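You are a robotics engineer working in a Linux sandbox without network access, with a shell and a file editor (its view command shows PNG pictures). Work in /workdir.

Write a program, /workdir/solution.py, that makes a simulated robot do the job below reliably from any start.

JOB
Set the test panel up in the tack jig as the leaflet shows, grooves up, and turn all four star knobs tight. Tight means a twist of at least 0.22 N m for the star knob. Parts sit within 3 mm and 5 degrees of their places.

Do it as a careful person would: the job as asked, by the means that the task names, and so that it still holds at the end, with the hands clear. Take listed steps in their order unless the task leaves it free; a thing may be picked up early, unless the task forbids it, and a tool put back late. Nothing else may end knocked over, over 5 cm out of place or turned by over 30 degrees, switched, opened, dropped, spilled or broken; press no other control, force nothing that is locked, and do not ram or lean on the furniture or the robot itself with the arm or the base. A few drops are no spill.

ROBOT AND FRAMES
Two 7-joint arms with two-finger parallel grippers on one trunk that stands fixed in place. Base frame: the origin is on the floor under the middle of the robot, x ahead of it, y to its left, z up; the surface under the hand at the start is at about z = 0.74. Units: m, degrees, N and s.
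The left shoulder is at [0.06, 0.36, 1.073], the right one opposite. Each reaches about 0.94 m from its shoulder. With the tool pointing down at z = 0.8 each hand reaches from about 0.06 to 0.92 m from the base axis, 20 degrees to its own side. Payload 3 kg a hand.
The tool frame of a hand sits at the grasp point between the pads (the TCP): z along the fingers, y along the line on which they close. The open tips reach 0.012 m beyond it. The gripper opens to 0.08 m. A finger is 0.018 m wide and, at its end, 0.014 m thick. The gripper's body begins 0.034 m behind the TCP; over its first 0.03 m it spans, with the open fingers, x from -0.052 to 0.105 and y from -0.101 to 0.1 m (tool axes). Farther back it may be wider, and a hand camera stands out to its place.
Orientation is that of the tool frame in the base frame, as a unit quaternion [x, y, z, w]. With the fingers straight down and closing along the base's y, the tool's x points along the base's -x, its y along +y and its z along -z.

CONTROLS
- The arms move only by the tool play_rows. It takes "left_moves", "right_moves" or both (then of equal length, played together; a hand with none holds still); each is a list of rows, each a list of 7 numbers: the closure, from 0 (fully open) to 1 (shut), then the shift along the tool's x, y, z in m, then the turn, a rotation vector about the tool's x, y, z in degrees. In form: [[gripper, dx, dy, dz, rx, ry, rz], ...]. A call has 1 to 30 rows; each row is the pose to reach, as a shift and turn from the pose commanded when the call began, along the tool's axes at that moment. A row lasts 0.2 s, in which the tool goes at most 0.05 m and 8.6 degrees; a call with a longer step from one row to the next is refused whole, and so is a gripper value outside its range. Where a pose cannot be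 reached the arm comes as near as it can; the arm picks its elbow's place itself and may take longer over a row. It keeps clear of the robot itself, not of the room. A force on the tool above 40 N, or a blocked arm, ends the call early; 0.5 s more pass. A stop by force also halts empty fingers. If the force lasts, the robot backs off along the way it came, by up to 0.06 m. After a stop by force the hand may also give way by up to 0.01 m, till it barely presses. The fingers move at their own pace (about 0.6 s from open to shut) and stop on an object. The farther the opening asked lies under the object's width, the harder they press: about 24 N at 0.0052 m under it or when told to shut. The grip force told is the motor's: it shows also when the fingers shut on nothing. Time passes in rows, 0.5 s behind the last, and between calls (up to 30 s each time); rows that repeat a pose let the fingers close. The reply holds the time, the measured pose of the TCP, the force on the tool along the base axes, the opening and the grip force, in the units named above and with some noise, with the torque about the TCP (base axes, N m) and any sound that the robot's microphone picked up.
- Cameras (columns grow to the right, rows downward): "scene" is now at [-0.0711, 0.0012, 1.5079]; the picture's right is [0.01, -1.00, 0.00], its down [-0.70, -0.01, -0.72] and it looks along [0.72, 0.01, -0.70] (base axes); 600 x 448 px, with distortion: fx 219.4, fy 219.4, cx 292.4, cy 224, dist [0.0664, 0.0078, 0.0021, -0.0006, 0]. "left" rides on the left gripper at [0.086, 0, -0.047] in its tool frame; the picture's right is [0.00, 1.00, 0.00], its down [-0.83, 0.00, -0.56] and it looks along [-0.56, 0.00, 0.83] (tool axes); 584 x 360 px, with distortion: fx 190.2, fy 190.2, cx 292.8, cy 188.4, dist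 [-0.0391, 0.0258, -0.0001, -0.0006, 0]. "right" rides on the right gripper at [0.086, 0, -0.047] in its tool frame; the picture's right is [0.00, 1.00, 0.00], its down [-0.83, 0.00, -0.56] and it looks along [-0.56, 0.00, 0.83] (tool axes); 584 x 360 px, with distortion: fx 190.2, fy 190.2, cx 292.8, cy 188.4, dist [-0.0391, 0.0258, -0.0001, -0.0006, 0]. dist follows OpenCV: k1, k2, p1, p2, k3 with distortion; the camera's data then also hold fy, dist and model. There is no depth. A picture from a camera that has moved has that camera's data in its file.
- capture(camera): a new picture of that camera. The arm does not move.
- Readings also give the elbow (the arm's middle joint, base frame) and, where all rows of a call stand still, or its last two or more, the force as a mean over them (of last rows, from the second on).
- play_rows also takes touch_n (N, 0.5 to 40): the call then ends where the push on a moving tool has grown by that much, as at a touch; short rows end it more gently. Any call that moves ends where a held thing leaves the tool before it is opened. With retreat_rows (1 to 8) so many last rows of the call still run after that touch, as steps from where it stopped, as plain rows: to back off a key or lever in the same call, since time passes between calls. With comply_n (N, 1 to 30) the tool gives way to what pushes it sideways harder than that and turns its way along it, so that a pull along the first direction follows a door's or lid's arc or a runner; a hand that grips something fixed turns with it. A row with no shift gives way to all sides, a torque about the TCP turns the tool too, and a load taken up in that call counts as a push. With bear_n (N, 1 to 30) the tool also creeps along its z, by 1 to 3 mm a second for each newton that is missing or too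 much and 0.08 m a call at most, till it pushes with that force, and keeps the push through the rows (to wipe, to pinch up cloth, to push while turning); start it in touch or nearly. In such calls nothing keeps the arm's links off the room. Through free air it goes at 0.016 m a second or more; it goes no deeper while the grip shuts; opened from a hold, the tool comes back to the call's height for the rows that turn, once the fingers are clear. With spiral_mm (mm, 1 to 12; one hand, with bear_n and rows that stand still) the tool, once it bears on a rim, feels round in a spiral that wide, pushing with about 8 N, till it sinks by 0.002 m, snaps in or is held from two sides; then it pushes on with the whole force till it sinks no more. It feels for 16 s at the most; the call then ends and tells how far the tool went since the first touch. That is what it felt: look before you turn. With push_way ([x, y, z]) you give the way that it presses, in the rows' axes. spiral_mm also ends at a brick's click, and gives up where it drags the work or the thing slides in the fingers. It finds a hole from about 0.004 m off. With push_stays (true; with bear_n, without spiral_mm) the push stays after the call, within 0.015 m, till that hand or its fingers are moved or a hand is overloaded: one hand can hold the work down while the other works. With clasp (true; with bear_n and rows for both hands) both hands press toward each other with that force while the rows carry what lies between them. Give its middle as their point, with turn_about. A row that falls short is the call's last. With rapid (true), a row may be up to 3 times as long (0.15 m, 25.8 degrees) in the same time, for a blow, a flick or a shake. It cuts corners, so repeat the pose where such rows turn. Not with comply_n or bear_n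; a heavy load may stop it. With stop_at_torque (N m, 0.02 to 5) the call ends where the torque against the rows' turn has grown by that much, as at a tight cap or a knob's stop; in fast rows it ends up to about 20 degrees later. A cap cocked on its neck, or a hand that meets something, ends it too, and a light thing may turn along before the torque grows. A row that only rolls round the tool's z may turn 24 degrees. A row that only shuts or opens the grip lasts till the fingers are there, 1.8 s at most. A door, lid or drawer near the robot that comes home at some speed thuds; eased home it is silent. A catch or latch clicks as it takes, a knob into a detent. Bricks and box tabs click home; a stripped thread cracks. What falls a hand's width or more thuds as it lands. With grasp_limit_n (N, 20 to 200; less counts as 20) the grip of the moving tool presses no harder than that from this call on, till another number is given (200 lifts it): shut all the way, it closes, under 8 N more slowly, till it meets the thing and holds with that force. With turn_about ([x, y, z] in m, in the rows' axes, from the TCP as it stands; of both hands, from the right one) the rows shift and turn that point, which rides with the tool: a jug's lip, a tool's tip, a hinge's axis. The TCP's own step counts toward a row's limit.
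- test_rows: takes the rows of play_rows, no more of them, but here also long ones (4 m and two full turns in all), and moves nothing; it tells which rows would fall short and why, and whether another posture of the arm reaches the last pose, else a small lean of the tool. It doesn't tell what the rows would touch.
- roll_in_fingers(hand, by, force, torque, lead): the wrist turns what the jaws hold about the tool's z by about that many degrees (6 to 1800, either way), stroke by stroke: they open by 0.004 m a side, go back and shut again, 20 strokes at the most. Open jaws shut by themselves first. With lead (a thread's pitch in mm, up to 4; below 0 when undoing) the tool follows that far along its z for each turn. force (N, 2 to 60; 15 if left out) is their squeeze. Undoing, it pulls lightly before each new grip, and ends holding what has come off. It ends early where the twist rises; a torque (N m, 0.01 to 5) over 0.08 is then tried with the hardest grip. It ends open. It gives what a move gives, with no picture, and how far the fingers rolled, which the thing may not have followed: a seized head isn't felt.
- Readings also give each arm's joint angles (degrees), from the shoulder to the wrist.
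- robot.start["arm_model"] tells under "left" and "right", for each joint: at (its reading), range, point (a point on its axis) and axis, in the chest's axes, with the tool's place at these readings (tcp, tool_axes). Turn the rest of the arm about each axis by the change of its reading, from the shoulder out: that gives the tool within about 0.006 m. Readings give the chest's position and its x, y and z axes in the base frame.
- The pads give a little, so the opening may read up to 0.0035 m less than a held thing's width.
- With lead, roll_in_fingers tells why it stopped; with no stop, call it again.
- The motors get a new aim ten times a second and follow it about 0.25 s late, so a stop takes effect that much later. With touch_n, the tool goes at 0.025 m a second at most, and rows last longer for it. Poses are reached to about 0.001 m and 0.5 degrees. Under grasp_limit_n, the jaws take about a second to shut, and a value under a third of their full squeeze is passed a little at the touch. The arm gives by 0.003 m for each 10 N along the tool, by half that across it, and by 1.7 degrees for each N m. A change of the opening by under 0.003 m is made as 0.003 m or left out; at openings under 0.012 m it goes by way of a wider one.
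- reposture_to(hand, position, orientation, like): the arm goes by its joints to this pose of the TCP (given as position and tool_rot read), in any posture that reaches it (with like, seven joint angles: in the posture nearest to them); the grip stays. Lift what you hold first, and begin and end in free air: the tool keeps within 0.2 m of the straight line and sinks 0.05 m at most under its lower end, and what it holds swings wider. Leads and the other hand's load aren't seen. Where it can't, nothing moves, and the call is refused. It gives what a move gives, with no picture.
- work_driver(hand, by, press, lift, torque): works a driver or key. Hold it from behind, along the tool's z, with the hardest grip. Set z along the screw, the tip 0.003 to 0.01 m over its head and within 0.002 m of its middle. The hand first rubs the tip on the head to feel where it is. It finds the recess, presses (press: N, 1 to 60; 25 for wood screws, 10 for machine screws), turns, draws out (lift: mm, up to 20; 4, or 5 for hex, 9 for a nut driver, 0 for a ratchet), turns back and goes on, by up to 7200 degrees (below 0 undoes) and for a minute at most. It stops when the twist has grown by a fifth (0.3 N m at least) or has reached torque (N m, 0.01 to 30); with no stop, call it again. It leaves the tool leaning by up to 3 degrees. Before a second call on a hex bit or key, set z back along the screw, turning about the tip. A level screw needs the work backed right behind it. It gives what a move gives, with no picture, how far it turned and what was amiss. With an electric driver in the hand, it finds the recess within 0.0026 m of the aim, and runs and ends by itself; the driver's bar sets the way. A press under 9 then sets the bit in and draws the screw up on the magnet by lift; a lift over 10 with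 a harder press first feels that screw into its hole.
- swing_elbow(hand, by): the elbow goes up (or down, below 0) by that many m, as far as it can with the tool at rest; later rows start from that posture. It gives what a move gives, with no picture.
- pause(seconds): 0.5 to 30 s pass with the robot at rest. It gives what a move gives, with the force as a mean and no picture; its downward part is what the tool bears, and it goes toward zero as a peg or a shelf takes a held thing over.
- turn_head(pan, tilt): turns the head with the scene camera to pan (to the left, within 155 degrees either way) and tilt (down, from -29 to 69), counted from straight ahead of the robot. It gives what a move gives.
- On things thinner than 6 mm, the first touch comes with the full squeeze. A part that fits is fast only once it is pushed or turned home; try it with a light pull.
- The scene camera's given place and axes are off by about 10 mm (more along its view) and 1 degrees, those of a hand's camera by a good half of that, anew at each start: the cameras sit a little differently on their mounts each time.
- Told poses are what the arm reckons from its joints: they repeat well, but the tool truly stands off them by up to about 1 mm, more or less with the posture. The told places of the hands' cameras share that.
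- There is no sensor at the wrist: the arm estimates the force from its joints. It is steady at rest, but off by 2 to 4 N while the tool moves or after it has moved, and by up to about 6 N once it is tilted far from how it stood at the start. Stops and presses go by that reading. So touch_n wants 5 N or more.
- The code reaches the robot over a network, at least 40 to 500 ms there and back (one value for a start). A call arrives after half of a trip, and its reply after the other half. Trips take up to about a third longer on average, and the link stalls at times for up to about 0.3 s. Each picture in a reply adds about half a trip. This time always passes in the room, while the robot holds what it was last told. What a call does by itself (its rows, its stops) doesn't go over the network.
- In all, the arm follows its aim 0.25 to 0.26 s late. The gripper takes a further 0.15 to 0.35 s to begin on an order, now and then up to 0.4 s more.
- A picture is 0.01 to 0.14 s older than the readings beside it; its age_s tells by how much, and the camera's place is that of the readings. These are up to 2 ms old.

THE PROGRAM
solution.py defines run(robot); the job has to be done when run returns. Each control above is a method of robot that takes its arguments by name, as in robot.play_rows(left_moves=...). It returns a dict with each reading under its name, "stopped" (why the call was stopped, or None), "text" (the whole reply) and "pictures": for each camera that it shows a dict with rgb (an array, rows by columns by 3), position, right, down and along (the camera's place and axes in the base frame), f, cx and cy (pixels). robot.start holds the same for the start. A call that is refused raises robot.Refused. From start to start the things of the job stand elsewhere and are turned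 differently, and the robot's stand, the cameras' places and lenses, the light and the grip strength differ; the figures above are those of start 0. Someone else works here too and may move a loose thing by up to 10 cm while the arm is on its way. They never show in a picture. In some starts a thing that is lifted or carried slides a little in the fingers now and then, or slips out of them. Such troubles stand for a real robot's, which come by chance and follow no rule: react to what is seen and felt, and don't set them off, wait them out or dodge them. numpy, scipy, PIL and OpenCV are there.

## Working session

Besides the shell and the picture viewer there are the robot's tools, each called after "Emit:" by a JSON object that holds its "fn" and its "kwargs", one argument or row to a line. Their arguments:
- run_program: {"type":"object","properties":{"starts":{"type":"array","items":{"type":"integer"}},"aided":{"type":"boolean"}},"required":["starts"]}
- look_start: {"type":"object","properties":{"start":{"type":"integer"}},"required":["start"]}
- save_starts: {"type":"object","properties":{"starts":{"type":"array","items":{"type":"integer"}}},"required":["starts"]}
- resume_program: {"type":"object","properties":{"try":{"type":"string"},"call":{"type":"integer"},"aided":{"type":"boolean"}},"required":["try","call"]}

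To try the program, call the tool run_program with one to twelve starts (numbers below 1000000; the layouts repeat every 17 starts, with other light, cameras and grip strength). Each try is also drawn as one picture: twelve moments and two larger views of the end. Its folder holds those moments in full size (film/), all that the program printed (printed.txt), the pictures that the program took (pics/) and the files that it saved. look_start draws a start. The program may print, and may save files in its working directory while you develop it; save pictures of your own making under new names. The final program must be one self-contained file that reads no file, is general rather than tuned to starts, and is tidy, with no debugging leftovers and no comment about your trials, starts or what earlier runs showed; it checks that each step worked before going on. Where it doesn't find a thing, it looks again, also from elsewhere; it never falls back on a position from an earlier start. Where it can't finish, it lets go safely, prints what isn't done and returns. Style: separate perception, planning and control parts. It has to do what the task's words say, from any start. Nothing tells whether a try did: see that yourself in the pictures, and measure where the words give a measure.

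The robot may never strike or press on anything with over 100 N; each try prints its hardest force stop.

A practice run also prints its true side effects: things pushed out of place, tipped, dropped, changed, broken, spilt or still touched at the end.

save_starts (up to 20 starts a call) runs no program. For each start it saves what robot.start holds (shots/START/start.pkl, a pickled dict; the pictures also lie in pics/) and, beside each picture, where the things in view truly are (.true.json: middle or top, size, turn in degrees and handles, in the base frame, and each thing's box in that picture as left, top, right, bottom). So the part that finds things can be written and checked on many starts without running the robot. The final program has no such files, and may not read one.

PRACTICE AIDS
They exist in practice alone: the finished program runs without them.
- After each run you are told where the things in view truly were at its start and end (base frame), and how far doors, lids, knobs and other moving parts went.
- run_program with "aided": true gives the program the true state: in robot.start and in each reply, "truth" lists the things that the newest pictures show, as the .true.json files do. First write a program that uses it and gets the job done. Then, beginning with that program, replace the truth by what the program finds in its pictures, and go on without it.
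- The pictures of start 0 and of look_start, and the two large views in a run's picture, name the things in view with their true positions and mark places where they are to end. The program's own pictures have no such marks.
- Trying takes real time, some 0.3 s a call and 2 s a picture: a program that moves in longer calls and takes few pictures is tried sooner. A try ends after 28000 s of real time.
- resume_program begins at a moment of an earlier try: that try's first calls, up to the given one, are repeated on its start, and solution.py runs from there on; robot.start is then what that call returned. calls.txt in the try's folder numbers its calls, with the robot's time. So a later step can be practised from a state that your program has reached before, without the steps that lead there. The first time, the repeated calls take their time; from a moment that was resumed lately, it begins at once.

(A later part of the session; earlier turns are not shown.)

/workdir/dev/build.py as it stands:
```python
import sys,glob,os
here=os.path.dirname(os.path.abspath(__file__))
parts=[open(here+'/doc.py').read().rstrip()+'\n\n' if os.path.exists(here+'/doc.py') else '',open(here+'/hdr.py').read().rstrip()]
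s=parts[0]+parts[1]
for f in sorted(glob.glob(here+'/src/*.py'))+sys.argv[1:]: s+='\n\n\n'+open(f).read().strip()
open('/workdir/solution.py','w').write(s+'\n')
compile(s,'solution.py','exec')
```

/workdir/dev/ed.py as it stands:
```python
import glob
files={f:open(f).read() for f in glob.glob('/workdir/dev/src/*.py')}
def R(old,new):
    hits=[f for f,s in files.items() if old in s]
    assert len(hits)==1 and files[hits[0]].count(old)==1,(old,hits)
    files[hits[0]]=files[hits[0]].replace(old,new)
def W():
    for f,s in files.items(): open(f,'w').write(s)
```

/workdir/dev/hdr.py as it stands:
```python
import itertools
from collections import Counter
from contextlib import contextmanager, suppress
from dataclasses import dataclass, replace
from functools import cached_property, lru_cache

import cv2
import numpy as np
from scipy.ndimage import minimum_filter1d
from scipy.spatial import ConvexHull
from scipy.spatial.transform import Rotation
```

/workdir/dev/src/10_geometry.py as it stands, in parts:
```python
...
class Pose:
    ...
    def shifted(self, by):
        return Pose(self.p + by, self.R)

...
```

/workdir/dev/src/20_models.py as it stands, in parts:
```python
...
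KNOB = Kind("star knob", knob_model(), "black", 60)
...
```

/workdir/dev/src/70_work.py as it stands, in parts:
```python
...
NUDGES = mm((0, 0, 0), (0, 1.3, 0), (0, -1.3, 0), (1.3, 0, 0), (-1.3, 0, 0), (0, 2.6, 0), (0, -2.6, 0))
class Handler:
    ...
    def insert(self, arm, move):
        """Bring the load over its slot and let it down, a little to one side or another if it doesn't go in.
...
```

```bash
cd /workdir/dev; cat src/54_bench.py; cat src/52_plan.py
```

```text
# ======================================================================
# Planning: what is where, and what to do next
# ======================================================================

HOVER = 0.085
THREAD_TRAVEL = 0.0075
SILL_ASIDE = mm(3.2, 0, 0)
TAKING_GAPS = (0.008, 0.005, 0.003)


@dataclass(eq=False)
class Transfer:
    """A part is taken up and left in a slot or, with none, on the table. It may be off the planned pose by `slack`."""
    side: str
    thing: Thing
    grip: Grip
    take: Stand
    leave: Stand
    slot: Slot = None
    slack: float = 0.0

    @property
    def cost(self):
        return self.grip.cost + self.take.cost + self.leave.cost


@dataclass(eq=False)
class Drag:
    """The finger tips bear on a part with this force and go by these shifts; it slides along or rolls over."""
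    side: str
    thing: Thing
    press: Grip
    shifts: list
    force: float = 18.0


def alike(kind, pose):
    """The (pose, cost) options that all look like the part at this pose."""
    return [(pose @ symmetry, 0.0) for symmetry in kind.symmetries]


@contextmanager
def supposing(thing, pose):
    """For planning ahead: the thing is at this pose for the time being."""
    before, thing.pose = thing.pose, pose
    try:
        yield
    finally:
        thing.pose = before


class Bench:
    """What is known of the table: the jig, the loose things, the parts in their slots and those that are missing."""

    def __init__(self, reaches, jig, outline):
        self.reaches = reaches
        self.table_edges = ConvexHull(outline.reshape(-1, 2)).equations
        self.jig = Thing(JIG, jig)
        self.table_z = jig.p[2] - PLATE_THICKNESS
        self.slots = leaflet()
        self.loose, self.missing, self.fitted = [], [], {}

    def things(self, without=None):
        return [thing for thing in (self.jig, *self.loose, *self.fitted.values()) if thing is not without]

    def bodies(self, without=None):
        return [thing.body for thing in self.things(without)]

    def obstacles(self, without=None):
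        return Obstacles(self.things(without), self.table_z)

    def open_slots(self):
        return [slot for slot in self.slots if slot not in self.fitted]

    def forget(self, thing):
        self.loose = [other for other in self.loose if other is not thing]
        self.missing = [other for other in self.missing if other is not thing]
        self.fitted = {slot: other for slot, other in self.fitted.items() if other is not thing}

    def doubt(self, thing):
        """Book a thing as missing; its pose then only tells where to look first."""
        self.forget(thing)
        self.missing.append(thing)

    def enter(self, thing):
        """Book a thing that has been found: in an open slot if it sits there, else as loose."""
        for slot in self.open_slots():
            place = self.jig.pose @ slot.place
            rise = np.clip(thing.pose.p[2] - place.p[2], 0, THREAD_TRAVEL) * (slot.kind is KNOB)
            place = Pose(place.p + UP * rise, thing.pose.R if slot.kind is KNOB and thing.is_upright else place.R)
            most_off = 0.0027 if slot.kind in (MIDDLE, SILL) else 0.0035
            if slot.kind is thing.kind and thing.distance_to(place) < most_off:
                self.fitted[slot] = Thing(slot.kind, place)
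                return
        self.loose.append(thing)

    def is_astray(self, thing):
        """Whether a loose part has fallen over, or lies on the jig or on something else."""
        points = self.jig.pose.inv()(thing.pose(thing.kind.model.cloud))
        on_jig = (np.abs(points[:, :2]) < JIG.half - 0.003).all(1).any()
        return thing.kind is not RACK and (on_jig or not thing.is_upright or thing.pose.p[2] > self.table_z + 0.007)

    def inset(self, spots):
        """How far inside the table's edge the spots lie."""
        return -(spots[..., :2] @ self.table_edges[:, :2].T + self.table_edges[:, 2]).max(-1)

    def remoteness(self, spots):
        """How far the spots are, on the level, from the nearer shoulder."""
        shoulders = [reach.shoulder[:2] for reach in self.reaches.values()]
        return np.min([np.linalg.norm(spots[..., :2] - shoulder, axis=-1) for shoulder in shoulders], axis=0)

    def peril(self, spots, fall):
        """How bad a fall from this height over these spots is: the part may get out of reach, or hit the jig."""
        room = np.minimum(self.inset(spots), 0.88 - self.remoteness(spots))
        over_jig = (np.abs((spots - self.jig.pose.p[:2]) @ self.jig.pose.R[:2, :2]) < JIG.half).all(1)
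        return 3 * ramp(room / (0.04 + 1.5 * fall), 1, 0) + 30 * ramp(room, 0.03, 0) + 0.7 * over_jig

    def detours(self, kind, start, goal):
        """Lists of places by which a load may go round the jig's studs and come to its goal square on.

        A part that rolls when it is dropped is kept well away from the table's edge.
        """
        jig = self.jig.pose
        front = -0.097 if kind in (PIN, KNOB) else -0.16
        firsts = [*jig([(x, y, 0) for x in (front, 0, 0.1) for y in (-0.22, -0.14, 0.14, 0.22)]), (start + goal) / 2]
        lasts = [goal + jig.R @ (x, y, 0)
                 for x, y in ((-0.11, 0), (-0.16, 0), (-0.05, 0), (0.03, 0), (0, 0.06), (0, -0.06))]
        lasts += [goal + unit(start - goal) * 0.07]
        if kind in (PIN, KNOB):
            lasts += [jig((front, -0.06, 0)), jig((front, 0.06, 0))]
            lasts = [place for place in lasts if self.inset(place) > 0.11]
        return [(place,) for place in firsts + lasts] + list(itertools.product(firsts, lasts))

    def nearest_side(self, point):
        return min(self.reaches, key=lambda side: np.linalg.norm(self.reaches[side].shoulder - point))

    def covers(self, spots):
        """Whether the spots are on the table and not far beyond the arms' reach."""
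        return (self.remoteness(spots) < 0.92) & (self.inset(spots) > 0)

    def area(self, centre, radius):
        """The spots round the centre, 4 mm apart, that the bench covers."""
        spots = centre[:2] + np.stack(np.meshgrid(*[np.arange(-radius, radius, 0.004)] * 2), -1).reshape(-1, 2)
        return spots[(np.linalg.norm(spots - centre[:2], axis=1) < radius) & self.covers(spots)]

    def search_places(self):
        """Places from which, taken together, all of the table within reach can be seen closely."""
        return [self.jig.pose((x, y, 0)) for x in (-0.13, 0.07) for y in (-0.48, -0.25, 0, 0.23, 0.44)]

    def viewpoints(self, side, point):
        """Tool poses from which the camera sees a place from several sides, clear of the leaflet behind the jig."""
        reach, obstacles = self.reaches[side], self.obstacles()
        point = point - self.jig.pose.R[:, 0] * max(self.jig.pose.inv()(point)[0] - 0.085, 0)
        height = max(self.table_z + 0.135, obstacles.near(point, 0.06)[:, 2].max(initial=0) + 0.06)
        poses = [reach.drawn_in(hand_pose((*point[:2], height), reach.bearing(point) + reach.sign * yaw, lean), 0.02)
                 for yaw, lean in ((70, 0), (0, 10), (-90, 0), (-180, -20))]
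        return [pose for pose in poses if reach.allows(pose)]

    def slot_options(self, slot):
        """The (pose, cost) to which a part is let down at its slot; a pin may slide the last of the way alone."""
        place = self.jig.pose @ slot.place
        if slot.kind is SILL:
            return [(place @ Pose(SILL_ASIDE), 0.0)]
        if slot.kind is PIN:
            return [((place @ Pose.flat(0, 0, 0, half + extra)).raised(up), 300 * up + abs(extra) / 20)
                    for half in (0, 180) for extra in (0, -4, 4) for up in (0, 0.004, 0.008, 0.011)]
        return alike(slot.kind, place.raised(THREAD_TRAVEL) if slot.kind is KNOB else place)

    def knob_stand(self, slot):
        """The arm and its stand for turning a knob that is on its stud, as upright as its reach allows."""
        obstacles, options = self.obstacles(self.fitted[slot]), alike(KNOB, self.jig.pose @ slot.place)
        stands = [(grip, side, best_stand(reach, grip, options, obstacles, (0.009,), 0.05))
                  for grip in grips(KNOB) for side, reach in self.reaches.items()]
        rows = [(3 * grip.cost + stand.cost, side, stand) for grip, side, stand in stands if stand]
        return min(rows, key=lambda row: row[0])[1:] if rows else (None, None)

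    def has_room(self, kind, pose, obstacles, gap, border=0.012):
        """Whether a part could stand at this pose, with this gap to all else and this border to the table's edge."""
        if self.inset(pose([(a * kind.half[0], b * kind.half[1], 0) for a in SIGNS for b in SIGNS])).min() < border:
            return False
        local = pose.inv()(obstacles.near(pose.p, 0.2))
        return not (np.abs(local[local[:, 2] > 0.002, :2]) < kind.half + gap).all(1).any()

    def free_spots(self, thing, sides, count):
        """Free poses on the table, the roomy ones first: before the jig for both arms, or beside it for one."""
        obstacles, spots = self.obstacles(thing), []
        wanted = (-0.17, 0) if len(sides) == 2 else (-0.06, self.reaches[sides[0]].sign * 0.27)
        offsets = sorted(itertools.product(np.arange(-0.2, 0.08, 0.015), np.arange(-0.51, 0.52, 0.03)),
                         key=lambda offset: np.linalg.norm(np.subtract(offset, wanted)))
        poses = [self.jig.pose @ Pose((*offset, -PLATE_THICKNESS)) for offset in offsets]
        poses = [pose for pose in poses
                 if all(self.reaches[side].spare(hand_pose(pose.p + UP * 0.02)) > 0.03 for side in sides)]
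        for gap in (0.035, 0.02) if len(sides) == 2 else (0.06, 0.035, 0.02):
            roomy = (pose for pose in poses if all(np.linalg.norm(pose.p - spot.p) > 0.028 for spot in spots)
                     and self.has_room(thing.kind, pose, obstacles, gap, 0.012 if len(sides) == 2 else gap))
            for pose in itertools.islice(roomy, count):
                spots.append(pose)
        return spots

    def next_move(self, slot):
        """The next move toward filling this slot, or None. Parts that are astray are seen to first."""
        for thing in sorted(filter(self.is_astray, self.loose), key=lambda thing: -thing.centre[2]):
            move = thing.kind is slot.kind and thing.is_upright and self.fit([thing], slot)
            move = move or self.topple(thing) or self.tidy(thing) or self.drag([thing]) or self.work_free(thing)
            if move:
                return move
        things = [thing for thing in self.loose if thing.kind is slot.kind and thing.is_upright]
        return (self.fit(things, slot) or self.relay(things, slot) or self.drag(things)
                or self.fit(things, slot, np.inf) or self.relay(things, slot, np.inf)
                or next(filter(None, (self.tidy(thing) or self.work_free(thing) for thing in things)), None))

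    def fit(self, things, slot, limit=AWKWARD):
        move = self.transfer(things, self.slot_options(slot), slot)
        return move if move and move.cost < limit else None

    def transfer(self, things, options, slot=None):
        """The cheapest way to move one of these upright things to one of the (pose, cost) options, or None."""
        best, leaving_gaps = None, (0.0025,) if slot else (0.005, 0.0025)
        for thing in things:
            obstacles, ranked = self.obstacles(thing), sorted(grips(thing.kind), key=lambda grip: grip.cost)
            for grip, (side, reach) in itertools.product(ranked, self.reaches.items()):
                if best and grip.cost >= best.cost:
                    break
                take = best_stand(reach, grip, alike(thing.kind, thing.pose), obstacles, TAKING_GAPS, HOVER)
                leave = take and best_stand(reach, grip, options, obstacles, leaving_gaps, 0.06)
                if leave and (best is None or grip.cost + take.cost + leave.cost < best.cost):
                    best = Transfer(side, thing, grip, take, leave, slot)
        return best

    def relay(self, things, slot, limit=AWKWARD):
        """A move to a place from which either arm can take the part on to its slot."""
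        for thing in sorted(things, key=lambda thing: np.linalg.norm(thing.pose.p - self.jig.pose.p)):
            for spot in self.free_spots(thing, tuple(self.reaches), 14):
                first = self.transfer([thing], alike(thing.kind, spot))
                with supposing(thing, first.leave.part if first else spot):
                    if first and self.fit([thing], slot, limit):
                        return first
        return None

    def lay_by(self, plan):
        """Stands at which the part of a transfer that has failed can be put down again."""
        thing, reach = plan.thing, self.reaches[plan.side]
        options = [option for spot in self.free_spots(thing, (plan.side,), 4) for option in alike(thing.kind, spot)]
        aside = plan.slot and best_stand(reach, plan.grip, options, self.obstacles(thing), (0.005,), 0.06)
        return [aside, plan.take] if aside else [plan.take]

    def tidy(self, thing, tilt_below=181):
        """A move that sets a part down on a free spot: upright, or else so that the next move can right it further."""
        poses = [thing.pose @ symmetry for symmetry in thing.kind.symmetries]
        takes = {grip: options for grip in pinches(thing.kind) if (options := slants(grip, poses, self.table_z))}
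        obstacles = self.obstacles(thing)

        @lru_cache(maxsize=None)
        def take_with(grip, side):
            stand = best_stand(self.reaches[side], grip, takes[grip], obstacles, TAKING_GAPS, HOVER)
            return stand if stand and self.comes_down_clear(thing, grip, stand) else None

        for rest in sorted((rest for rest in thing.kind.rests if rest.tilt < tilt_below), key=lambda rest: rest.tilt):
            for move in itertools.islice(self.turnings(thing, takes, take_with, rest), 8):
                left = thing.kind.levelled(move.leave.part)
                with supposing(thing, left.raised(self.table_z - left(thing.kind.model.corners)[:, 2].min())):
                    if rest.tilt < 3 or self.topple(thing) or self.tidy(thing, rest.tilt - 5):
                        return move
        return None

    def turnings(self, thing, takes, take_with, rest):
        """Moves, the best first, that leave a part in this rest at one free spot and yaw after another."""
        kind, obstacles, given = thing.kind, self.obstacles(thing), []
        spots = {side: self.free_spots(thing, (side,), 6) for side in self.reaches}
        ways = []
        for (poses, extra), (grip, options) in itertools.product(releases(kind, rest), takes.items()):
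            for lying, cost in slants(grip, poses, 0)[:1]:
                ways.append((grip.cost + options[0][1] + cost + extra, grip, lying, cost + extra))
        ways.sort(key=lambda way: way[0])
        while True:
            best = None
            usable = ((*way, side) for way in ways for side in self.reaches if take_with(way[1], side))
            for least, grip, lying, cost, side in itertools.islice(usable, 200):
< truncated lines 279-414 >
...D = 20.0


@dataclass(eq=False)
class Slot:
    """A part's place in the jig. It first meets the jig or its neighbours `entry` metres above that place."""
    kind: Kind
    place: Pose
    entry: float
    where: str

    def __str__(self):
        return f"the {self.where}{self.kind.name}"


def leaflet():
    """The slots in the order of the leaflet's steps; within a step, those out of the right arm's reach come first."""
    depths, ends = {1: "far ", -1: "near "}, {1: "left ", -1: "right "}
    corners = [(a, b, depths[a] + ends[b]) for b in (1, -1) for a in (1, -1)]
    return [
        *(Slot(BACKING, Pose((a * 0.027, 0, 0)), 0.005, depths[a]) for a in (1, -1)),
        *(Slot(TAB, Pose((a * 0.022, b * 0.096, 0)), 0.005, where) for a, b, where in corners),
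        Slot(MIDDLE, Pose((0, 0, 0.015)), 0.022, ""),
        *(Slot(SILL, Pose.flat(a * 0.0475, 0, 0.015, 90 - 90 * a), 0.022, depths[a]) for a in (-1, 1)),
        *(Slot(PIN, Pose((a * HOLE_X, b * HOLE_Y, -0.016)), 0.016, where) for a, b, where in corners),
        *(Slot(CLAMP, Pose((a * STUD_X, 0, 0.053)), 0.022, depths[a]) for a in (1, -1)),
        *(Slot(KNOB, Pose((a * STUD_X, b * STUD_Y, 0.065)), 0.010, where) for a, b, where in corners),
    ]


@dataclass(eq=False)
class Grip:
    """A way to hold a part: the tool's pose in the part's frame, and the width between the pads."""
    tool: Pose
    width: float
    cost: float


def grip_at(kind, x, y, tip, top, yaw, lean, width, cost):
    """Pads closing along `yaw` on faces that end at height `top`, with their lowest corner at height `tip`."""
    sin, cos = np.sin(np.radians(lean)), np.cos(np.radians(lean))
    height = tip + 0.012 * cos + 0.009 * abs(sin)
    pad = np.stack(np.meshgrid(np.linspace(-0.009, 0.009, 19), [0], np.linspace(-0.007, 0.012, 20)), -1)
    patch = hand_pose((0, 0, height), yaw, lean)(pad.reshape(-1, 3))
    centre = patch[patch[:, 2] < top].mean(0)
    tool = hand_pose((x - centre[0], y - centre[1], height), yaw, lean)
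    part = tool.inv()(kind.model.cloud)
    gap = min(solid.distance(part).min() for solid in gripper_model(round(width, 3)).solids if solid.tag == "body")
    return Grip(tool, width, cost) if gap > 0.003 else None


@lru_cache(maxsize=None)
def grips(kind):
    """The grips worth trying on this kind of part. A lean below zero lifts the camera, which shows the work best."""
    if kind.is_long:
        x, tip, top, width = {BACKING: (0, 2.5, 15, 18), MIDDLE: (0, 2.5, 11, 54), SILL: (14, 24, 38, 22),
                              CLAMP: (0, 2, 12, 22)}[kind]
        best = -22 if kind is CLAMP else -10
        rows = [(x, y, tip, top, yaw, lean, width, (y / 15) ** 2 + ((lean - best) / 20) ** 2)
                for y in (0, -10, 10, -20, 20) for lean in (18, 10, 0, -10, -16, -22, -28, -34)
                for yaw in ((90, -90) if kind is SILL else (90,))]
    elif kind is TAB:
        rows = [(0, 0, tip, 37, yaw, lean, width, ((tip - 22) / 8) ** 2 + ((lean + 10) / 20) ** 2)
                for tip in (19, 22, 25, 28) for lean in (20, 10, 0, -10, -20) for yaw, width in ((0, 30), (90, 26))]
    elif kind is PIN:
        rows = [(x, 0, tip, 49, 0, lean, 22, ((tip - 35) / 5) ** 2 + ((lean + 10) / 25) ** 2 + (x / 3) ** 2)
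                for tip in (35, 38, 41, 43, 45) for lean in (12, 0, -8, -14, -20, -24)
                for x in ((0, -1.5, -3) if lean < -10 else (0,))]
    else:
        rows = [(0, 0, 13, 26, 0, lean, 34, (lean / 15) ** 2 + AWKWARD * (abs(lean) > 10))
                for lean in (0, -8, -12, -16, -20, 8, 12)]
    made = [grip_at(kind, *mm(x, y, tip, top), yaw, lean, width * MM, cost)
            for x, y, tip, top, yaw, lean, width, cost in rows]
    return [grip for grip in made if grip]


@lru_cache(maxsize=None)
def pinches(kind):
    """Grips from all round, for a part that may lie any way. Each closes along one of its axes, through a point."""
    X, Y, Z = 0, 1, 2
    along = (0, -20, 20)
    lines = {
        TAB: [*((X, 26, (0, y, z)) for y in (0, 4) for z in (18, 25, 11)),
              *((Y, 30, (x, 0, z)) for x in (0, 4) for z in (18, 25, 11)), (Z, 37, (0, 0, 18.5))],
        PIN: [(X, 22, (0, 0, z)) for z in (32, 24, 40)] + [(Z, 51, (x, 0, 25.5)) for x in (0, 5)],
        KNOB: [*((axis, width, (0, 0, z)) for axis, width in ((Y, 34), (X, 40)) for z in (18, 22)),
               (X, 18, (0, 0, 3)), (Z, 26, (0, 0, 13))],
        BACKING: [(axis, width, (0, y, 7.5)) for axis, width in ((X, 18), (Z, 15)) for y in along],
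        CLAMP: [(axis, width, (0, y, 6)) for axis, width in ((X, 22), (Z, 12)) for y in along],
        MIDDLE: [(axis, width, (x, y, z))
                 for axis, width, x, z in ((X, 54, 0, 6), (X, 44, 0, 18), (Z, 22, 12, 11)) for y in along],
        SILL: [(axis, width, (x, y, z)) for y in along
               for axis, width, x, z in ((X, 22, 14, 29), (X, 50, 0, 16), (Z, 38, 14, 19), (Z, 22, -12, 11))],
    }[kind]
    made = []
    for (axis, width, point), angle, depth, sign in itertools.product(lines, range(0, 360, 5), (2.5, 5.5, 8.5), SIGNS):
        across = sign * np.eye(3)[axis]
        ahead = turn(across, angle) @ np.roll(across, 1)
        tool = Pose(mm(*point) - depth * MM * ahead, np.column_stack([np.cross(across, ahead), across, ahead]))
        off_middle = np.sum((tool((0, 0, 0.0025)) - kind.middle) ** 2) / 0.02 ** 2
        made.append(Grip(tool, width * MM, off_middle + (depth - 2.5) / 8))
    return made + grips(kind)


def slants(grip, poses, table_z):
    """The (pose, cost) options, best first, among these poses of a part at which this grip stays off the table."""
    options = []
    for pose in poses:
        across, ahead = pose.R[2] @ grip.tool.R[:, 1:]
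        if ahead < -0.55 and abs(across) < 0.42:
            gap = (pose @ grip.tool)(gripper_model(round(grip.width + 0.012, 3)).corners)[:, 2].min() - table_z
            if gap > 0.0015:
                options.append((pose, 2 * (1 - ahead ** 2) + 20 * across ** 2 + ramp(gap, 0.005, 0.0015)))
    return sorted(options, key=lambda option: option[1])


def releases(kind, rest):
    """The (poses, cost) from which a part settles into this rest: as it is or, if steady there, a little tipped."""
    steady = kind in (TAB, KNOB) or kind is PIN and 45 < rest.tilt < 135
    tipped = [rest.turned(axis, angle) for axis in np.eye(3)[:2] for angle in (-15, -10, 10, 15)] if steady else []
    tipped = [pose.raised(-pose(kind.model.corners)[:, 2].min()) for pose in tipped]
    return [([pose @ symmetry for pose in poses for symmetry in kind.symmetries], cost)
            for poses, cost in (([rest], 0), (tipped, 1))]


def resting_yaws(kind, lying):
    """The yaws at which to put a part down. On its side it is to lie crosswise, as the hand leans best sideways."""
    if kind.is_long:
        return 0, 180
    top = np.degrees(np.arctan2(lying.R[1, 2], lying.R[0, 2]))
    return np.array([60, 90, 120, -60, -90, -120]) - top if 30 < lying.tilt < 150 else np.arange(0, 360, 30)


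@lru_cache(maxsize=None)
def presses(kind):
    """Ways to set both finger tips on a long part, in a line along it; off its middle they reach it from farther."""
    spots = {SILL: ((14, 38), (7, 38), (-13, 22)), MIDDLE: ((0, 22), (10, 22), (-10, 22)),
             BACKING: ((6, 15), (-6, 15)), CLAMP: ((0, 12), (4, 12), (-4, 12))}[kind]
    leans, made = (0, -12, -24, -30, -35, -40, -44, -48, 12, 24, 30, 34), []
    for yaw, lean, (x, z), end in itertools.product((0, 180), leans, spots, (0, -1, 1)):
        tool, aside = hand_pose((0, 0, 0), yaw, lean), ((x, z) != spots[0]) + abs(end)
        spot = mm(x, 0, z) + (0, end * (kind.half[1] - 0.05), 0)
        tool = tool.shifted(spot - tool((0.009 * np.sign(lean), 0, 0.012)))
        if (lean <= -35 or not aside) and kind.model.distance(tool(gripper_model(0.06).cloud)).min() > -0.0005:
            made.append(Grip(tool, 0.06, (lean / 30) ** 2 + (lean > 0) + 2 * aside + (z < kind.height)))
    return sorted(made, key=lambda press: press.cost)


def toppling_presses(kind, pose, ahead):
    """Ways to set both finger tips on the leading upper edge of a long part; none if a pull would only slide it."""
    centre, corners = pose(kind.middle), pose(kind.model.corners)
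    forward, heights = (corners - centre) @ ahead, corners[:, 2] - corners[:, 2].min()
    top, foot = forward[heights > heights.max() - 0.001], forward[heights < 0.001]
    if heights.max() < max(0.75 * np.ptp(forward), 3 * (foot.max() - top.max())):
        return []
    spot = np.append((centre + ahead * (top.max() - 0.003))[:2], corners[:, 2].max())
    tools = [(hand_pose((0, 0, 0), np.degrees(np.arctan2(ahead[1], ahead[0])), lean), -0.009 if lean < 0 else 0.009)
             for lean in (-35, -30, -40, 0, 8, 16) if lean >= 0 or 0.006 < np.ptp(top) < 0.02]
    return [Grip(pose.inv() @ tool.shifted(spot - tool((edge, 0, 0.012))), 0.06, 0.0) for tool, edge in tools]


def resting_presses(kind, pose, ahead):
    """Ways to set the shut finger tips on the top of a part, for a slide this way."""
    points = pose(kind.model.cloud)
    top = points[points[:, 2] > points[:, 2].max() - 0.0008]
    spot = top[np.linalg.norm(top - top.mean(0), axis=1).argmin()]
    tools = [(hand_pose((0, 0, 0), np.degrees(np.arctan2(ahead[1], ahead[0])) + 90 + yaw, lean), 0.009 * np.sign(lean))
             for lean in (0, -15, 15, -30) for yaw in (0, 180, 30, 210, -30, 150, 60, 240, -60, 120, 90, 270)]
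    return [Grip(pose.inv() @ tool.shifted(spot - tool((edge, 0, 0.012))), 0.0, 0.0) for tool, edge in tools]


class Obstacles:
    """The surfaces of the things on the table, as points."""

    def __init__(self, things, table_z):
        self.table_z = table_z
        self.points = np.vstack([thing.pose(thing.kind.model.cloud) for thing in things])
        self.points = self.points[self.points[:, 2] > table_z + 0.001]

    def near(self, point, radius):
        return self.points[(np.abs(self.points[:, 0] - point[0]) < radius)
                           & (np.abs(self.points[:, 1] - point[1]) < radius)]

    def clearance(self, tool, opening):
        """The least gap between the hand and the things; what lies lower than the finger tips doesn't count."""
        model, points = gripper_model(round(opening, 3)), self.near(tool((0, 0, -0.08)), 0.17)
        bottom = tool(model.corners)[:, 2].min()
        local = tool.inv()(points[points[:, 2] > bottom - 0.001])
        gaps = [0.05]
        for solid in model.solids:
            close = local[(np.abs(local - solid.centre) < solid.extent + 0.012).all(1)]
            gaps.append(solid.distance(close).min(initial=0.05) - (0.001 if solid.tag == "body" else 0))
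        return min(gaps) if bottom > self.table_z else -1.0

    @cached_property
    def relief(self):
        """The greatest height within about a centimetre, on a grid of 5 mm."""
        heights = np.full((300, 400), self.table_z, np.float32)
        np.maximum.at(heights, self.cell(self.points), self.points[:, 2])
        return cv2.dilate(heights, np.ones((5, 5)))

    @staticmethod
    def cell(points):
        return (np.clip(points[..., 0] * 200, 0, 299).astype(int),
                np.clip(points[..., 1] * 200 + 200, 0, 399).astype(int))

    def route(self, reach, start, goal, body, margin, detours=(), peril=lambda spots, fall: 0.0):
        """Waypoints of the way, straight or by a detour, on which the body clears everything and hangs lowest."""
        longest = np.linalg.norm(goal.p - start.p) + 0.2 * bool(detours)
        count = int(longest / 0.007 + reach.turning(start, goal) / 5) + 3
        steps = np.arange(count)
        turns = np.array([tool.R for tool in reach.blend(start, goal, steps / (count - 1))])
        bodies, ways = (body @ turns.transpose(0, 2, 1)).astype(np.float32), []
        for places in [(), *detours]:
            corners = np.array([start.p, *places, goal.p])[:, :2]
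            along = np.append(0, np.cumsum(np.linalg.norm(np.diff(corners, axis=0), axis=1) + 1e-6))
            bends = np.rint(along / along[-1] * (count - 1)).astype(int)
            if np.diff(bends).min() < 2 or along[-1] > 0.009 * count:
                continue
            spots = np.column_stack([np.interp(steps, bends, corners[:, k]) for k in (0, 1)])
            turned = np.minimum(steps * (count - 1) // bends[max(len(places), 1)], count - 1)
            below = self.relief[self.cell(bodies[turned, :, :2] + spots[:, None].astype(np.float32))]
            heights = np.maximum((below - bodies[turned, :, 2]).max(1) + margin, min(start.p[2], goal.p[2]))
            heights[[0, -1]] = np.maximum(heights[[0, -1]], (start.p[2], goal.p[2]))
            stops = sorted({a + i for a, b in zip(bends, bends[1:]) for i in taut_string(heights[a:b + 1])})
            path = np.column_stack([spots, np.interp(steps, stops, heights[stops])])
            fall = path[:, 2] + bodies[turned, :, 2].min(1) - self.table_z
            lengths = np.linalg.norm(np.gradient(path, axis=0), axis=1) + 0.03 * np.isin(steps, stops)
            cost = lengths @ ((fall + 0.01) * (1 + peril(spots, fall)))
            ways.append((cost, bool(places), [Pose(path[i], turns[turned[i]]) for i in stops]))
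        ways.sort(key=lambda way: way[0])
        tools = next(tools for _, bent, tools in ways if not bent or all(map(reach.allows, tools)))
        return [reach.drawn_in(tool, reach.LEAST_SPARE - 0.001) for tool in tools]


def taut_string(heights):
    """The indices at which a string drawn tight over these evenly spaced heights bends, with its two ends."""
    excess = heights - np.linspace(heights[0], heights[-1], len(heights))
    bend = int(excess.argmax())
    if excess[bend] < 0.001:
        return [0, len(heights) - 1]
    return taut_string(heights[:bend + 1]) + [bend + i for i in taut_string(heights[bend:])[1:]]


@dataclass(eq=False)
class Stand:
    """Where the tool stands to take or leave a part, and how wide it opens there."""
    part: Pose
    tool: Pose
    opening: float
    cost: float


def best_stand(reach, grip, options, obstacles, gaps, rise):
    """The cheapest of the (part pose, cost) options at which the arm can hold this grip, and also `rise` above it."""
    best, ranked = None, []
    for part, cost in options:
        tool = part @ grip.tool
        if reach.allows(tool) and reach.spare(tool.raised(rise)) > reach.LEAST_SPARE:
            ranked.append((cost + reach.effort(tool), part, tool))
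    for cost, part, tool in sorted(ranked, key=lambda row: row[0]):
        for gap in gaps:
            least = cost + (gaps[0] - gap) * 100
            if best is None or least < best.cost:
                opening = min(grip.width + 2 * gap, MAX_OPENING)
                clearance = obstacles.clearance(tool, opening)
                total = least + 2 * ramp(clearance, 0.006, 0.001) ** 2
                if clearance > 0.001 and (best is None or total < best.cost):
                    best = Stand(part, tool, opening, total)
    return best
```

```bash
cd /workdir/dev; cat > /tmp/e1.py <<'EOF'
import sys; sys.path.insert(0,'/workdir/dev')
from ed import *
R("0.065)), 0.010, where)", "0.065)), 0.011, where)")
R("""        nudge = np.zeros(3)
        for attempt, usual_nudge in enumerate(NUDGES):""",
"""        nudge = NUDGES[0]
        for attempt, usual_nudge in enumerate([nudge, *NUDGES] if slot.kind is KNOB else NUDGES):""")
R("""        A sill plank comes down outside its place and is then slid against the middle plank.
""", """        A sill plank comes down outside its place and is then slid against the middle plank. A knob that stops short
        may only have slid down in the fingers, so it gets a second try at the same spot.
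""")
R("way[0].shifted(shift), 0.01)", "way[0].shifted(shift), 0.006)")
W()
EOF
python /tmp/e1.py && python build.py x_dev.py && cat x_dev.py | head -120; cat odd.sh
```

```text
# ---- development harness
import pickle,time,traceback,os
KINDS={k.name:k for k in (BACKING,TAB,MIDDLE,SILL,PIN,CLAMP,KNOB,RACK,JIG)}
LOG=[]; VIEWS=[]; LINES=[]; CALLS=[0]; TRUTH=[None]
def plain(x):
    if isinstance(x,Pose): return ('Pose',x.p.copy(),x.R.copy())
    if isinstance(x,Kind): return ('Kind',x.name)
    if isinstance(x,Model): return ('Model',[k.name for k in KINDS.values() if k.model is x][0])
    if isinstance(x,Thing): return ('Thing',x.kind.name,plain(x.pose),x.score,x.sure)
    if isinstance(x,View): return ('View',x.number)
    if isinstance(x,(list,tuple)): return [plain(y) for y in x]
    if isinstance(x,dict): return {(k.name if hasattr(k,'name') else k):plain(v) for k,v in x.items()}
    if isinstance(x,(int,float,str,np.ndarray,np.generic,type(None))): return x
    return None
def rich(x):
    if isinstance(x,tuple):
        if x[0]=='Pose': return Pose(x[1],x[2])
        if x[0]=='Kind': return KINDS[x[1]]
        if x[0]=='Thing': return Thing(KINDS[x[1]],rich(x[2]),*x[3:])
    if isinstance(x,list): return [rich(y) for y in x]
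    if isinstance(x,dict): return {k:rich(v) for k,v in x.items()}
    return x
def note(*a):
    LINES.append(f'[{CALLS[0]}] '+' '.join(str(x) for x in a)); open('notes.txt','a').write(LINES[-1]+'\n')
HELD=[None]
def note_held(h): HELD[0]=h
def M(v): return np.round(np.asarray(v)*1000,1).tolist()
def D(pose): return f"{M(pose.p)} {np.round(Rotation.from_matrix(pose.R).as_rotvec(degrees=True),1).tolist()}"
_init=View.__init__
def _view_init(self,picture,camera=None,opening=0.08):
    _init(self,picture,camera,opening); self.number=len(VIEWS); VIEWS.append((dict(picture),camera,opening,CALLS[0]))
View.__init__=_view_init
_binit=Bench.__init__
def _bench_init(self,r,j,o): _binit(self,r,j,o); self.outline=o
Bench.__init__=_bench_init
_read=Arm.read
def _arm_read(self,reply): self.force=np.array(reply[self.side+'_force'],float); _read(self,reply)
Arm.read=_arm_read
DEPTH=[0]
def traced(f):
    def g(*a,**k):
        args=plain(a); DEPTH[0]+=1
        try: r=f(*a,**k)
        finally: DEPTH[0]-=1
        if not DEPTH[0]: LOG.append((f.__name__,CALLS[0],args,plain(k),plain(r),TRUTH[0]))
        return r
    return g
for _n in ('fit_upright','find_held','fit_jig','find_parts','calibrate','refit','identify','end_shows','best_fit'):
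    if _n in globals(): globals()[_n]=traced(globals()[_n])
class Spy:
    def __init__(s,r): s.r=r; s.start=r.start; s.Refused=r.Refused
    def __getattr__(s,n):
        def call(**k):
            CALLS[0]+=1; rep=getattr(s.r,n)(**k)
            if rep.get('truth'): TRUTH[0]=rep['truth']
            if n=='test_rows': open('trace.txt','a').write(f'[{CALLS[0]}] test {rep.get("text")}\n')
            elif n!='capture':
                sd='left' if 'left_moves' in k or k.get('hand')=='left' else 'right'
                o={a:b for a,b in k.items() if 'moves' not in a}
                snd=[l for l in rep.get('text','').split('\n') if 'ound' in l or 'heard' in l]
                open('trace.txt','a').write(f"[{CALLS[0]}] t={rep['time_s']} {n} {sd} n={len(k.get(sd+'_moves',[]))} {o} p={M(rep[sd+'_position'])} F={rep[sd+'_force']} T={rep[sd+'_torque']} open={rep[sd+'_opening']} grip={rep[sd+'_grip_force']} j={[round(x) for x in rep[sd+'_joint angles']]} stop={rep.get('stopped')} {snd}\n")
            if 'time_s' in rep: CLOCK[0]=rep['time_s']
            return rep
        return call
def truth_near(kind,pose):
    best=None
    for t in TRUTH[0] or []:
        if t['name']==kind.name:
            d=np.array(t['centre'])-pose(kind.middle)
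            if best is None or np.linalg.norm(d)<np.linalg.norm(best[0]): best=(d,t)
    return f"true {M(best[0])} yaw {wrap(best[1]['yaw']+90-pose.yaw,min(kind.period,180)):.1f} tilt {best[1]['tilt']}" if best else ''
def snapshot(J):
    B=J.scout.bench; C=J.crew
    d=plain(dict(cams={s:(a.camera.told,a.camera.error,a.camera.table_tone) for s,a in C.arms.items()},jig_for=J.scout.jig_for,jig=B.jig.pose,loose=B.loose,missing=B.missing,
        fitted=[(B.slots.index(s),t) for s,t in B.fitted.items()],busy=list(C.busy),outline=B.outline,easy={s:list(a.easy_posture) for s,a in C.arms.items()},failed={s:a.reach.failed for s,a in C.arms.items()}))
    d['start']={k:C.arms['left'].robot.start[k] for k in('chest position','arm_model')}
    SNAPS[CALLS[0]]=d; pickle.dump(SNAPS,open('snaps.pkl','wb'))
SNAPS={}; CLOCK=[0]
def restore(robot,path,call):
    d=pickle.load(open(path,'rb'))[call]; CALLS[0]=call
    robot.start={**d.pop('start'),**robot.start}
    d=rich(d); J=Job(robot); C=J.crew
    for s,a in C.arms.items():
        a.camera=HandCamera(d['cams'][s][0]); a.camera.error,a.camera.table_tone=d['cams'][s][1:]; a.easy_posture=d['easy'][s]; a.reach.failed=d['failed'][s]
    J.scout.jig_for=d['jig_for']; C.busy=set(d['busy']); B=C.bench=J.scout.bench=Bench({s:a.reach for s,a in C.arms.items()},d['jig'],d['outline']); B.loose=d['loose']; B.missing=d['missing']
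    for i,t in d['fitted']: B.fitted[B.slots[i]]=t
    return J
def lean_of(T): return round(np.degrees(np.arcsin(np.clip(T.R[2,0],-1,1))))
def describe(J,slot,m):
    snapshot(J); t=f't={CLOCK[0]:.0f}'
    if m is None: return f'NO MOVE {slot} {t}'
    if isinstance(m,Drag): return f'DRAG {m.thing.kind.name} {M(m.thing.pose.p)} {M(m.shifts[-1])} lean {lean_of(m.press.tool)} {t}'
    if m.slot: return f'FIT {slot} {m.side} {m.cost:.1f} {M(m.grip.tool.p)} lean {lean_of(m.grip.tool)} {t}'
    return f'MOVE {m.thing.kind.name} {m.side} {m.cost:.1f} {M(m.thing.centre)} tilt {m.take.part.tilt:.0f}>{m.leave.part.tilt:.0f} lean {lean_of(m.take.tool)}>{lean_of(m.leave.tool)} w {M(m.grip.width)} to {M(m.leave.part.p)} {t}'
def dump():
    cams={id(c):(plain(c.told),c.error,c.table_tone) for p,c,o,n in VIEWS if c}
    pickle.dump((LOG,[(p,cams.get(id(c)),o,n) for p,c,o,n in VIEWS]),open('log.pkl','wb'))
_do=Job.do
def _job_do(self):
    try: _do(self)
    except Setback: raise
    except Exception: note(traceback.format_exc()); raise
Job.do=_job_do
def harness(body):
    def run(robot):
        try: body(Spy(robot))
        except Exception: note(traceback.format_exc()); print(traceback.format_exc().strip().split("\n")[-1])
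        dump()
    return run

_run=run
run=harness(_run)
#!/bin/bash
# odd.sh RUNGLOB : anything unusual in the notes
for f in /workdir/runs/$1; do echo "== $(basename $f)"; grep -E "SETBACK|firm|spiral|felt|NO MOVE|search|closer|MOVE.*tilt [1-9]|Trace|Error" $f/notes.txt | sed 's/, /,/g; s/\.0\b//g; s/  */ /g; s/ tilt 0$//; s/ yaw [-0-9.]*//' | cut -c1-${2:-120}; done
```

```bash
cd /workdir/dev; sed -n 275,420p src/54_bench.py
```

```text
        while True:
            best = None
            usable = ((*way, side) for way in ways for side in self.reaches if take_with(way[1], side))
            for least, grip, lying, cost, side in itertools.islice(usable, 200):
                if best and least + 0.5 >= best.cost:
                    break
                options = [(spot @ Pose.flat(0, 0, 0, yaw) @ lying, cost + 0.1 * rank)
                           for rank, spot in enumerate(spots[side]) for yaw in resting_yaws(kind, lying)]
                options = [(pose, cost) for pose, cost in options if not any(
                    np.linalg.norm(pose.p - other.p) < 0.04 and pose.R[:, 2] @ other.R[:, 2] > 0.7 for other in given)]
                leave = best_stand(self.reaches[side], grip, options, obstacles, (0.006,), 0.06)
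                if leave and (best is None or grip.cost + take_with(grip, side).cost + leave.cost < best.cost):
                    best = Transfer(side, thing, grip, take_with(grip, side), leave)
            if best is None:
                return
            given.append(best.leave.part)
            yield best

    def comes_down_clear(self, thing, grip, stand):
        """Whether the open hand can sink to this stand past all overhangs, and shut with only its pads on the part."""
        if Obstacles([thing], self.table_z).clearance(stand.tool, grip.width + 0.005) < 0.0005:
            return False
        everything = self.obstacles()
        return all(everything.clearance(stand.tool.raised(rise), stand.opening) > 0.001
                   for rise in (0, 0.006, 0.012, 0.02, 0.03))

    def topple(self, thing):
        """A pull at the upper edge of a long part on its side or back, which rolls it a quarter turn toward upright."""
        kind, pose, heights = thing.kind, thing.pose, thing.pose(thing.kind.model.corners)[:, 2]
        if not kind.is_long or pose.tilt < 45 or abs(pose.R[2, 1]) > 0.03:
            return None
        obstacles, foot = self.obstacles(thing), np.append(thing.centre[:2], heights.min())
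        for ahead in np.outer(SIGNS, unit(np.cross(pose.R[:, 1], UP))):
            shift, forward = ahead * (np.ptp(heights) + 0.007), np.cross(UP, ahead)
            helps = pose.turned(forward, 90).tilt < pose.tilt or kind is CLAMP
            landing = Pose(foot + shift, np.column_stack([ahead, forward, UP]))
            if helps and self.has_room(kind, landing, obstacles, 0.006):
                for press, side in itertools.product(toppling_presses(kind, pose, ahead), self.reaches):
                    if all(self.bears(side, press, pose.shifted(v), obstacles) for v in (0, shift, shift - UP * 0.008)):
                        return Drag(side, thing, press, [shift])
        return None

    def work_free(self, thing):
        """A move for a part that the fingers can't get round as it lies."""
        return self.wrest(thing) or self.ease_out(thing) or self.make_room(thing)

    def wrest(self, thing):
        """For a part that leans too much for any grip: one that suits it once the closing pads have levelled it."""
        for share in (0.5, 1.0) if thing.kind.levelled(thing.pose).angle_to(thing.pose) > 3 else ():
            with supposing(thing, thing.kind.levelled(thing.pose, share)):
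                if move := self.tidy(thing):
                    return replace(move, slack=0.012)
        return None

    def make_room(self, thing):
        """A move that takes away a loose neighbour which is in the way of the hand."""
        others = [other for other in self.loose if other is not thing and other.kind is not RACK]
        for other in sorted(others, key=lambda other: other.kind.model.distance(other.pose.inv()(thing.centre)))[:3]:
            with supposing(other, other.pose.raised(-1.0)):
                helps = self.tidy(thing) or self.topple(thing) or self.ease_out(thing)
            if helps and (move := self.tidy(other)):
                return move
        return None

    def ease_out(self, thing):
        """A short slide under the shut finger tips that brings a part that is hemmed in toward the open."""
        obstacles, fallback = self.obstacles(thing), None
        for shift, travel in self.ways_out(thing, obstacles)[:8]:
            for press, side in itertools.product(resting_presses(thing.kind, thing.pose, shift), self.reaches):
                if all(self.bears(side, press, thing.pose.shifted(shift * share), obstacles) for share in (0, 0.5, 1)):
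                    move = Drag(side, thing, press, [shift], 8.0)
                    with supposing(thing, thing.pose.shifted(travel)):
                        if self.tidy(thing):
                            return move
                    fallback = fallback or move
                    break
        return fallback

    def ways_out(self, thing, obstacles):
        """The (finger tips' shift, part's travel) that give it more room, the best first; a pin rolls half as far."""
        kind, pose, ways = thing.kind, thing.pose, []
        if kind is PIN and pose.tilt < 60:
            return []
        near = obstacles.near(thing.centre, kind.model.radius + 0.07)
        near = near[near[:, 2] > pose(kind.model.corners)[:, 2].min() + 0.003]
        rolling = unit(np.cross(pose.R[:, 2], UP)) * (kind is PIN)

        def gap(travel):
            return kind.model.distance(pose.shifted(travel).inv()(near)).min(initial=0.022)

        for angle, length in itertools.product(range(0, 360, 20), (0.018, 0.032, 0.05)):
            shift = turn(UP, angle)[:, 0] * length
            travel = shift - rolling * (shift @ rolling) / 2
            end = thing.centre + travel
            stays_near = self.inset(end) > min(self.inset(thing.centre), 0.04) and self.remoteness(end) < 0.86
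            if (stays_near and abs(shift @ rolling) < 0.0185
                    and all(gap(travel * share) > min(gap(0), 0.002) - 0.0007 for share in (0.1, 0.3, 0.6, 1))):
                ways.append((gap(travel) - gap(0) - 0.08 * length, shift, travel))
        return [way[1:] for way in sorted(ways, key=lambda way: -way[0]) if way[0] > 0.001]

    def bears(self, side, press, pose, obstacles):
        """Whether this arm can well bear on a part at this pose."""
        stand = best_stand(self.reaches[side], press, [(pose, 0.0)], obstacles, (0.0,), 0.05)
        return stand is not None and stand.cost < 2.5

    def drag(self, things):
        """A short slide, lengthwise and then across, toward where a long part is easy to grip."""
        slides = sorted(itertools.product(np.arange(-0.18, 0.181, 0.012), np.arange(-0.12, 0.121, 0.03)),
                        key=lambda v: abs(v[0]) + 1.5 * abs(v[1]))
        for limit, thing in itertools.product((0.3, 1.0, 2.5), [t for t in things if t.kind.is_long and t.is_upright]):
            obstacles, side = self.obstacles(thing), self.nearest_side(thing.pose.p)
            reach, grip = self.reaches[side], min(grips(thing.kind), key=lambda grip: grip.cost)

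            def is_easy(shift):
                options = alike(thing.kind, thing.pose.shifted(shift))
                stand = best_stand(reach, grip, options, obstacles, TAKING_GAPS[:1], HOVER)
                return stand and stand.cost < limit

            def is_free(shift):
                gap = min(0.006, np.linalg.norm(shift) / 3 - 0.002)
                return self.has_room(thing.kind, thing.pose.shifted(shift), obstacles, gap)

            def bears(press, shift):
                return self.bears(side, press, thing.pose.shifted(shift), obstacles)

            usable = [press for press in presses(thing.kind) if bears(press, np.zeros(3))]
            for across, along in slides if usable and not is_easy(np.zeros(3)) else ():
                corner, end = thing.pose.R @ (0, along, 0), thing.pose.R @ (across, along, 0)
                way = [*np.linspace(np.zeros(3), corner, 5), *np.linspace(corner, end, 12)]
                if is_easy(end) and all(map(is_free, way[::-1])):
                    borne = {press: list(itertools.takewhile(lambda v: bears(press, v), way)) for press in usable}
                    press, part = max(borne.items(), key=lambda item: len(item[1]))
                    if len(part) == len(way) or len(part) > 5 and np.linalg.norm(part[-1] - corner) > 0.025:
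                        return Drag(side, thing, press, [corner, part[-1]])
        return None
```

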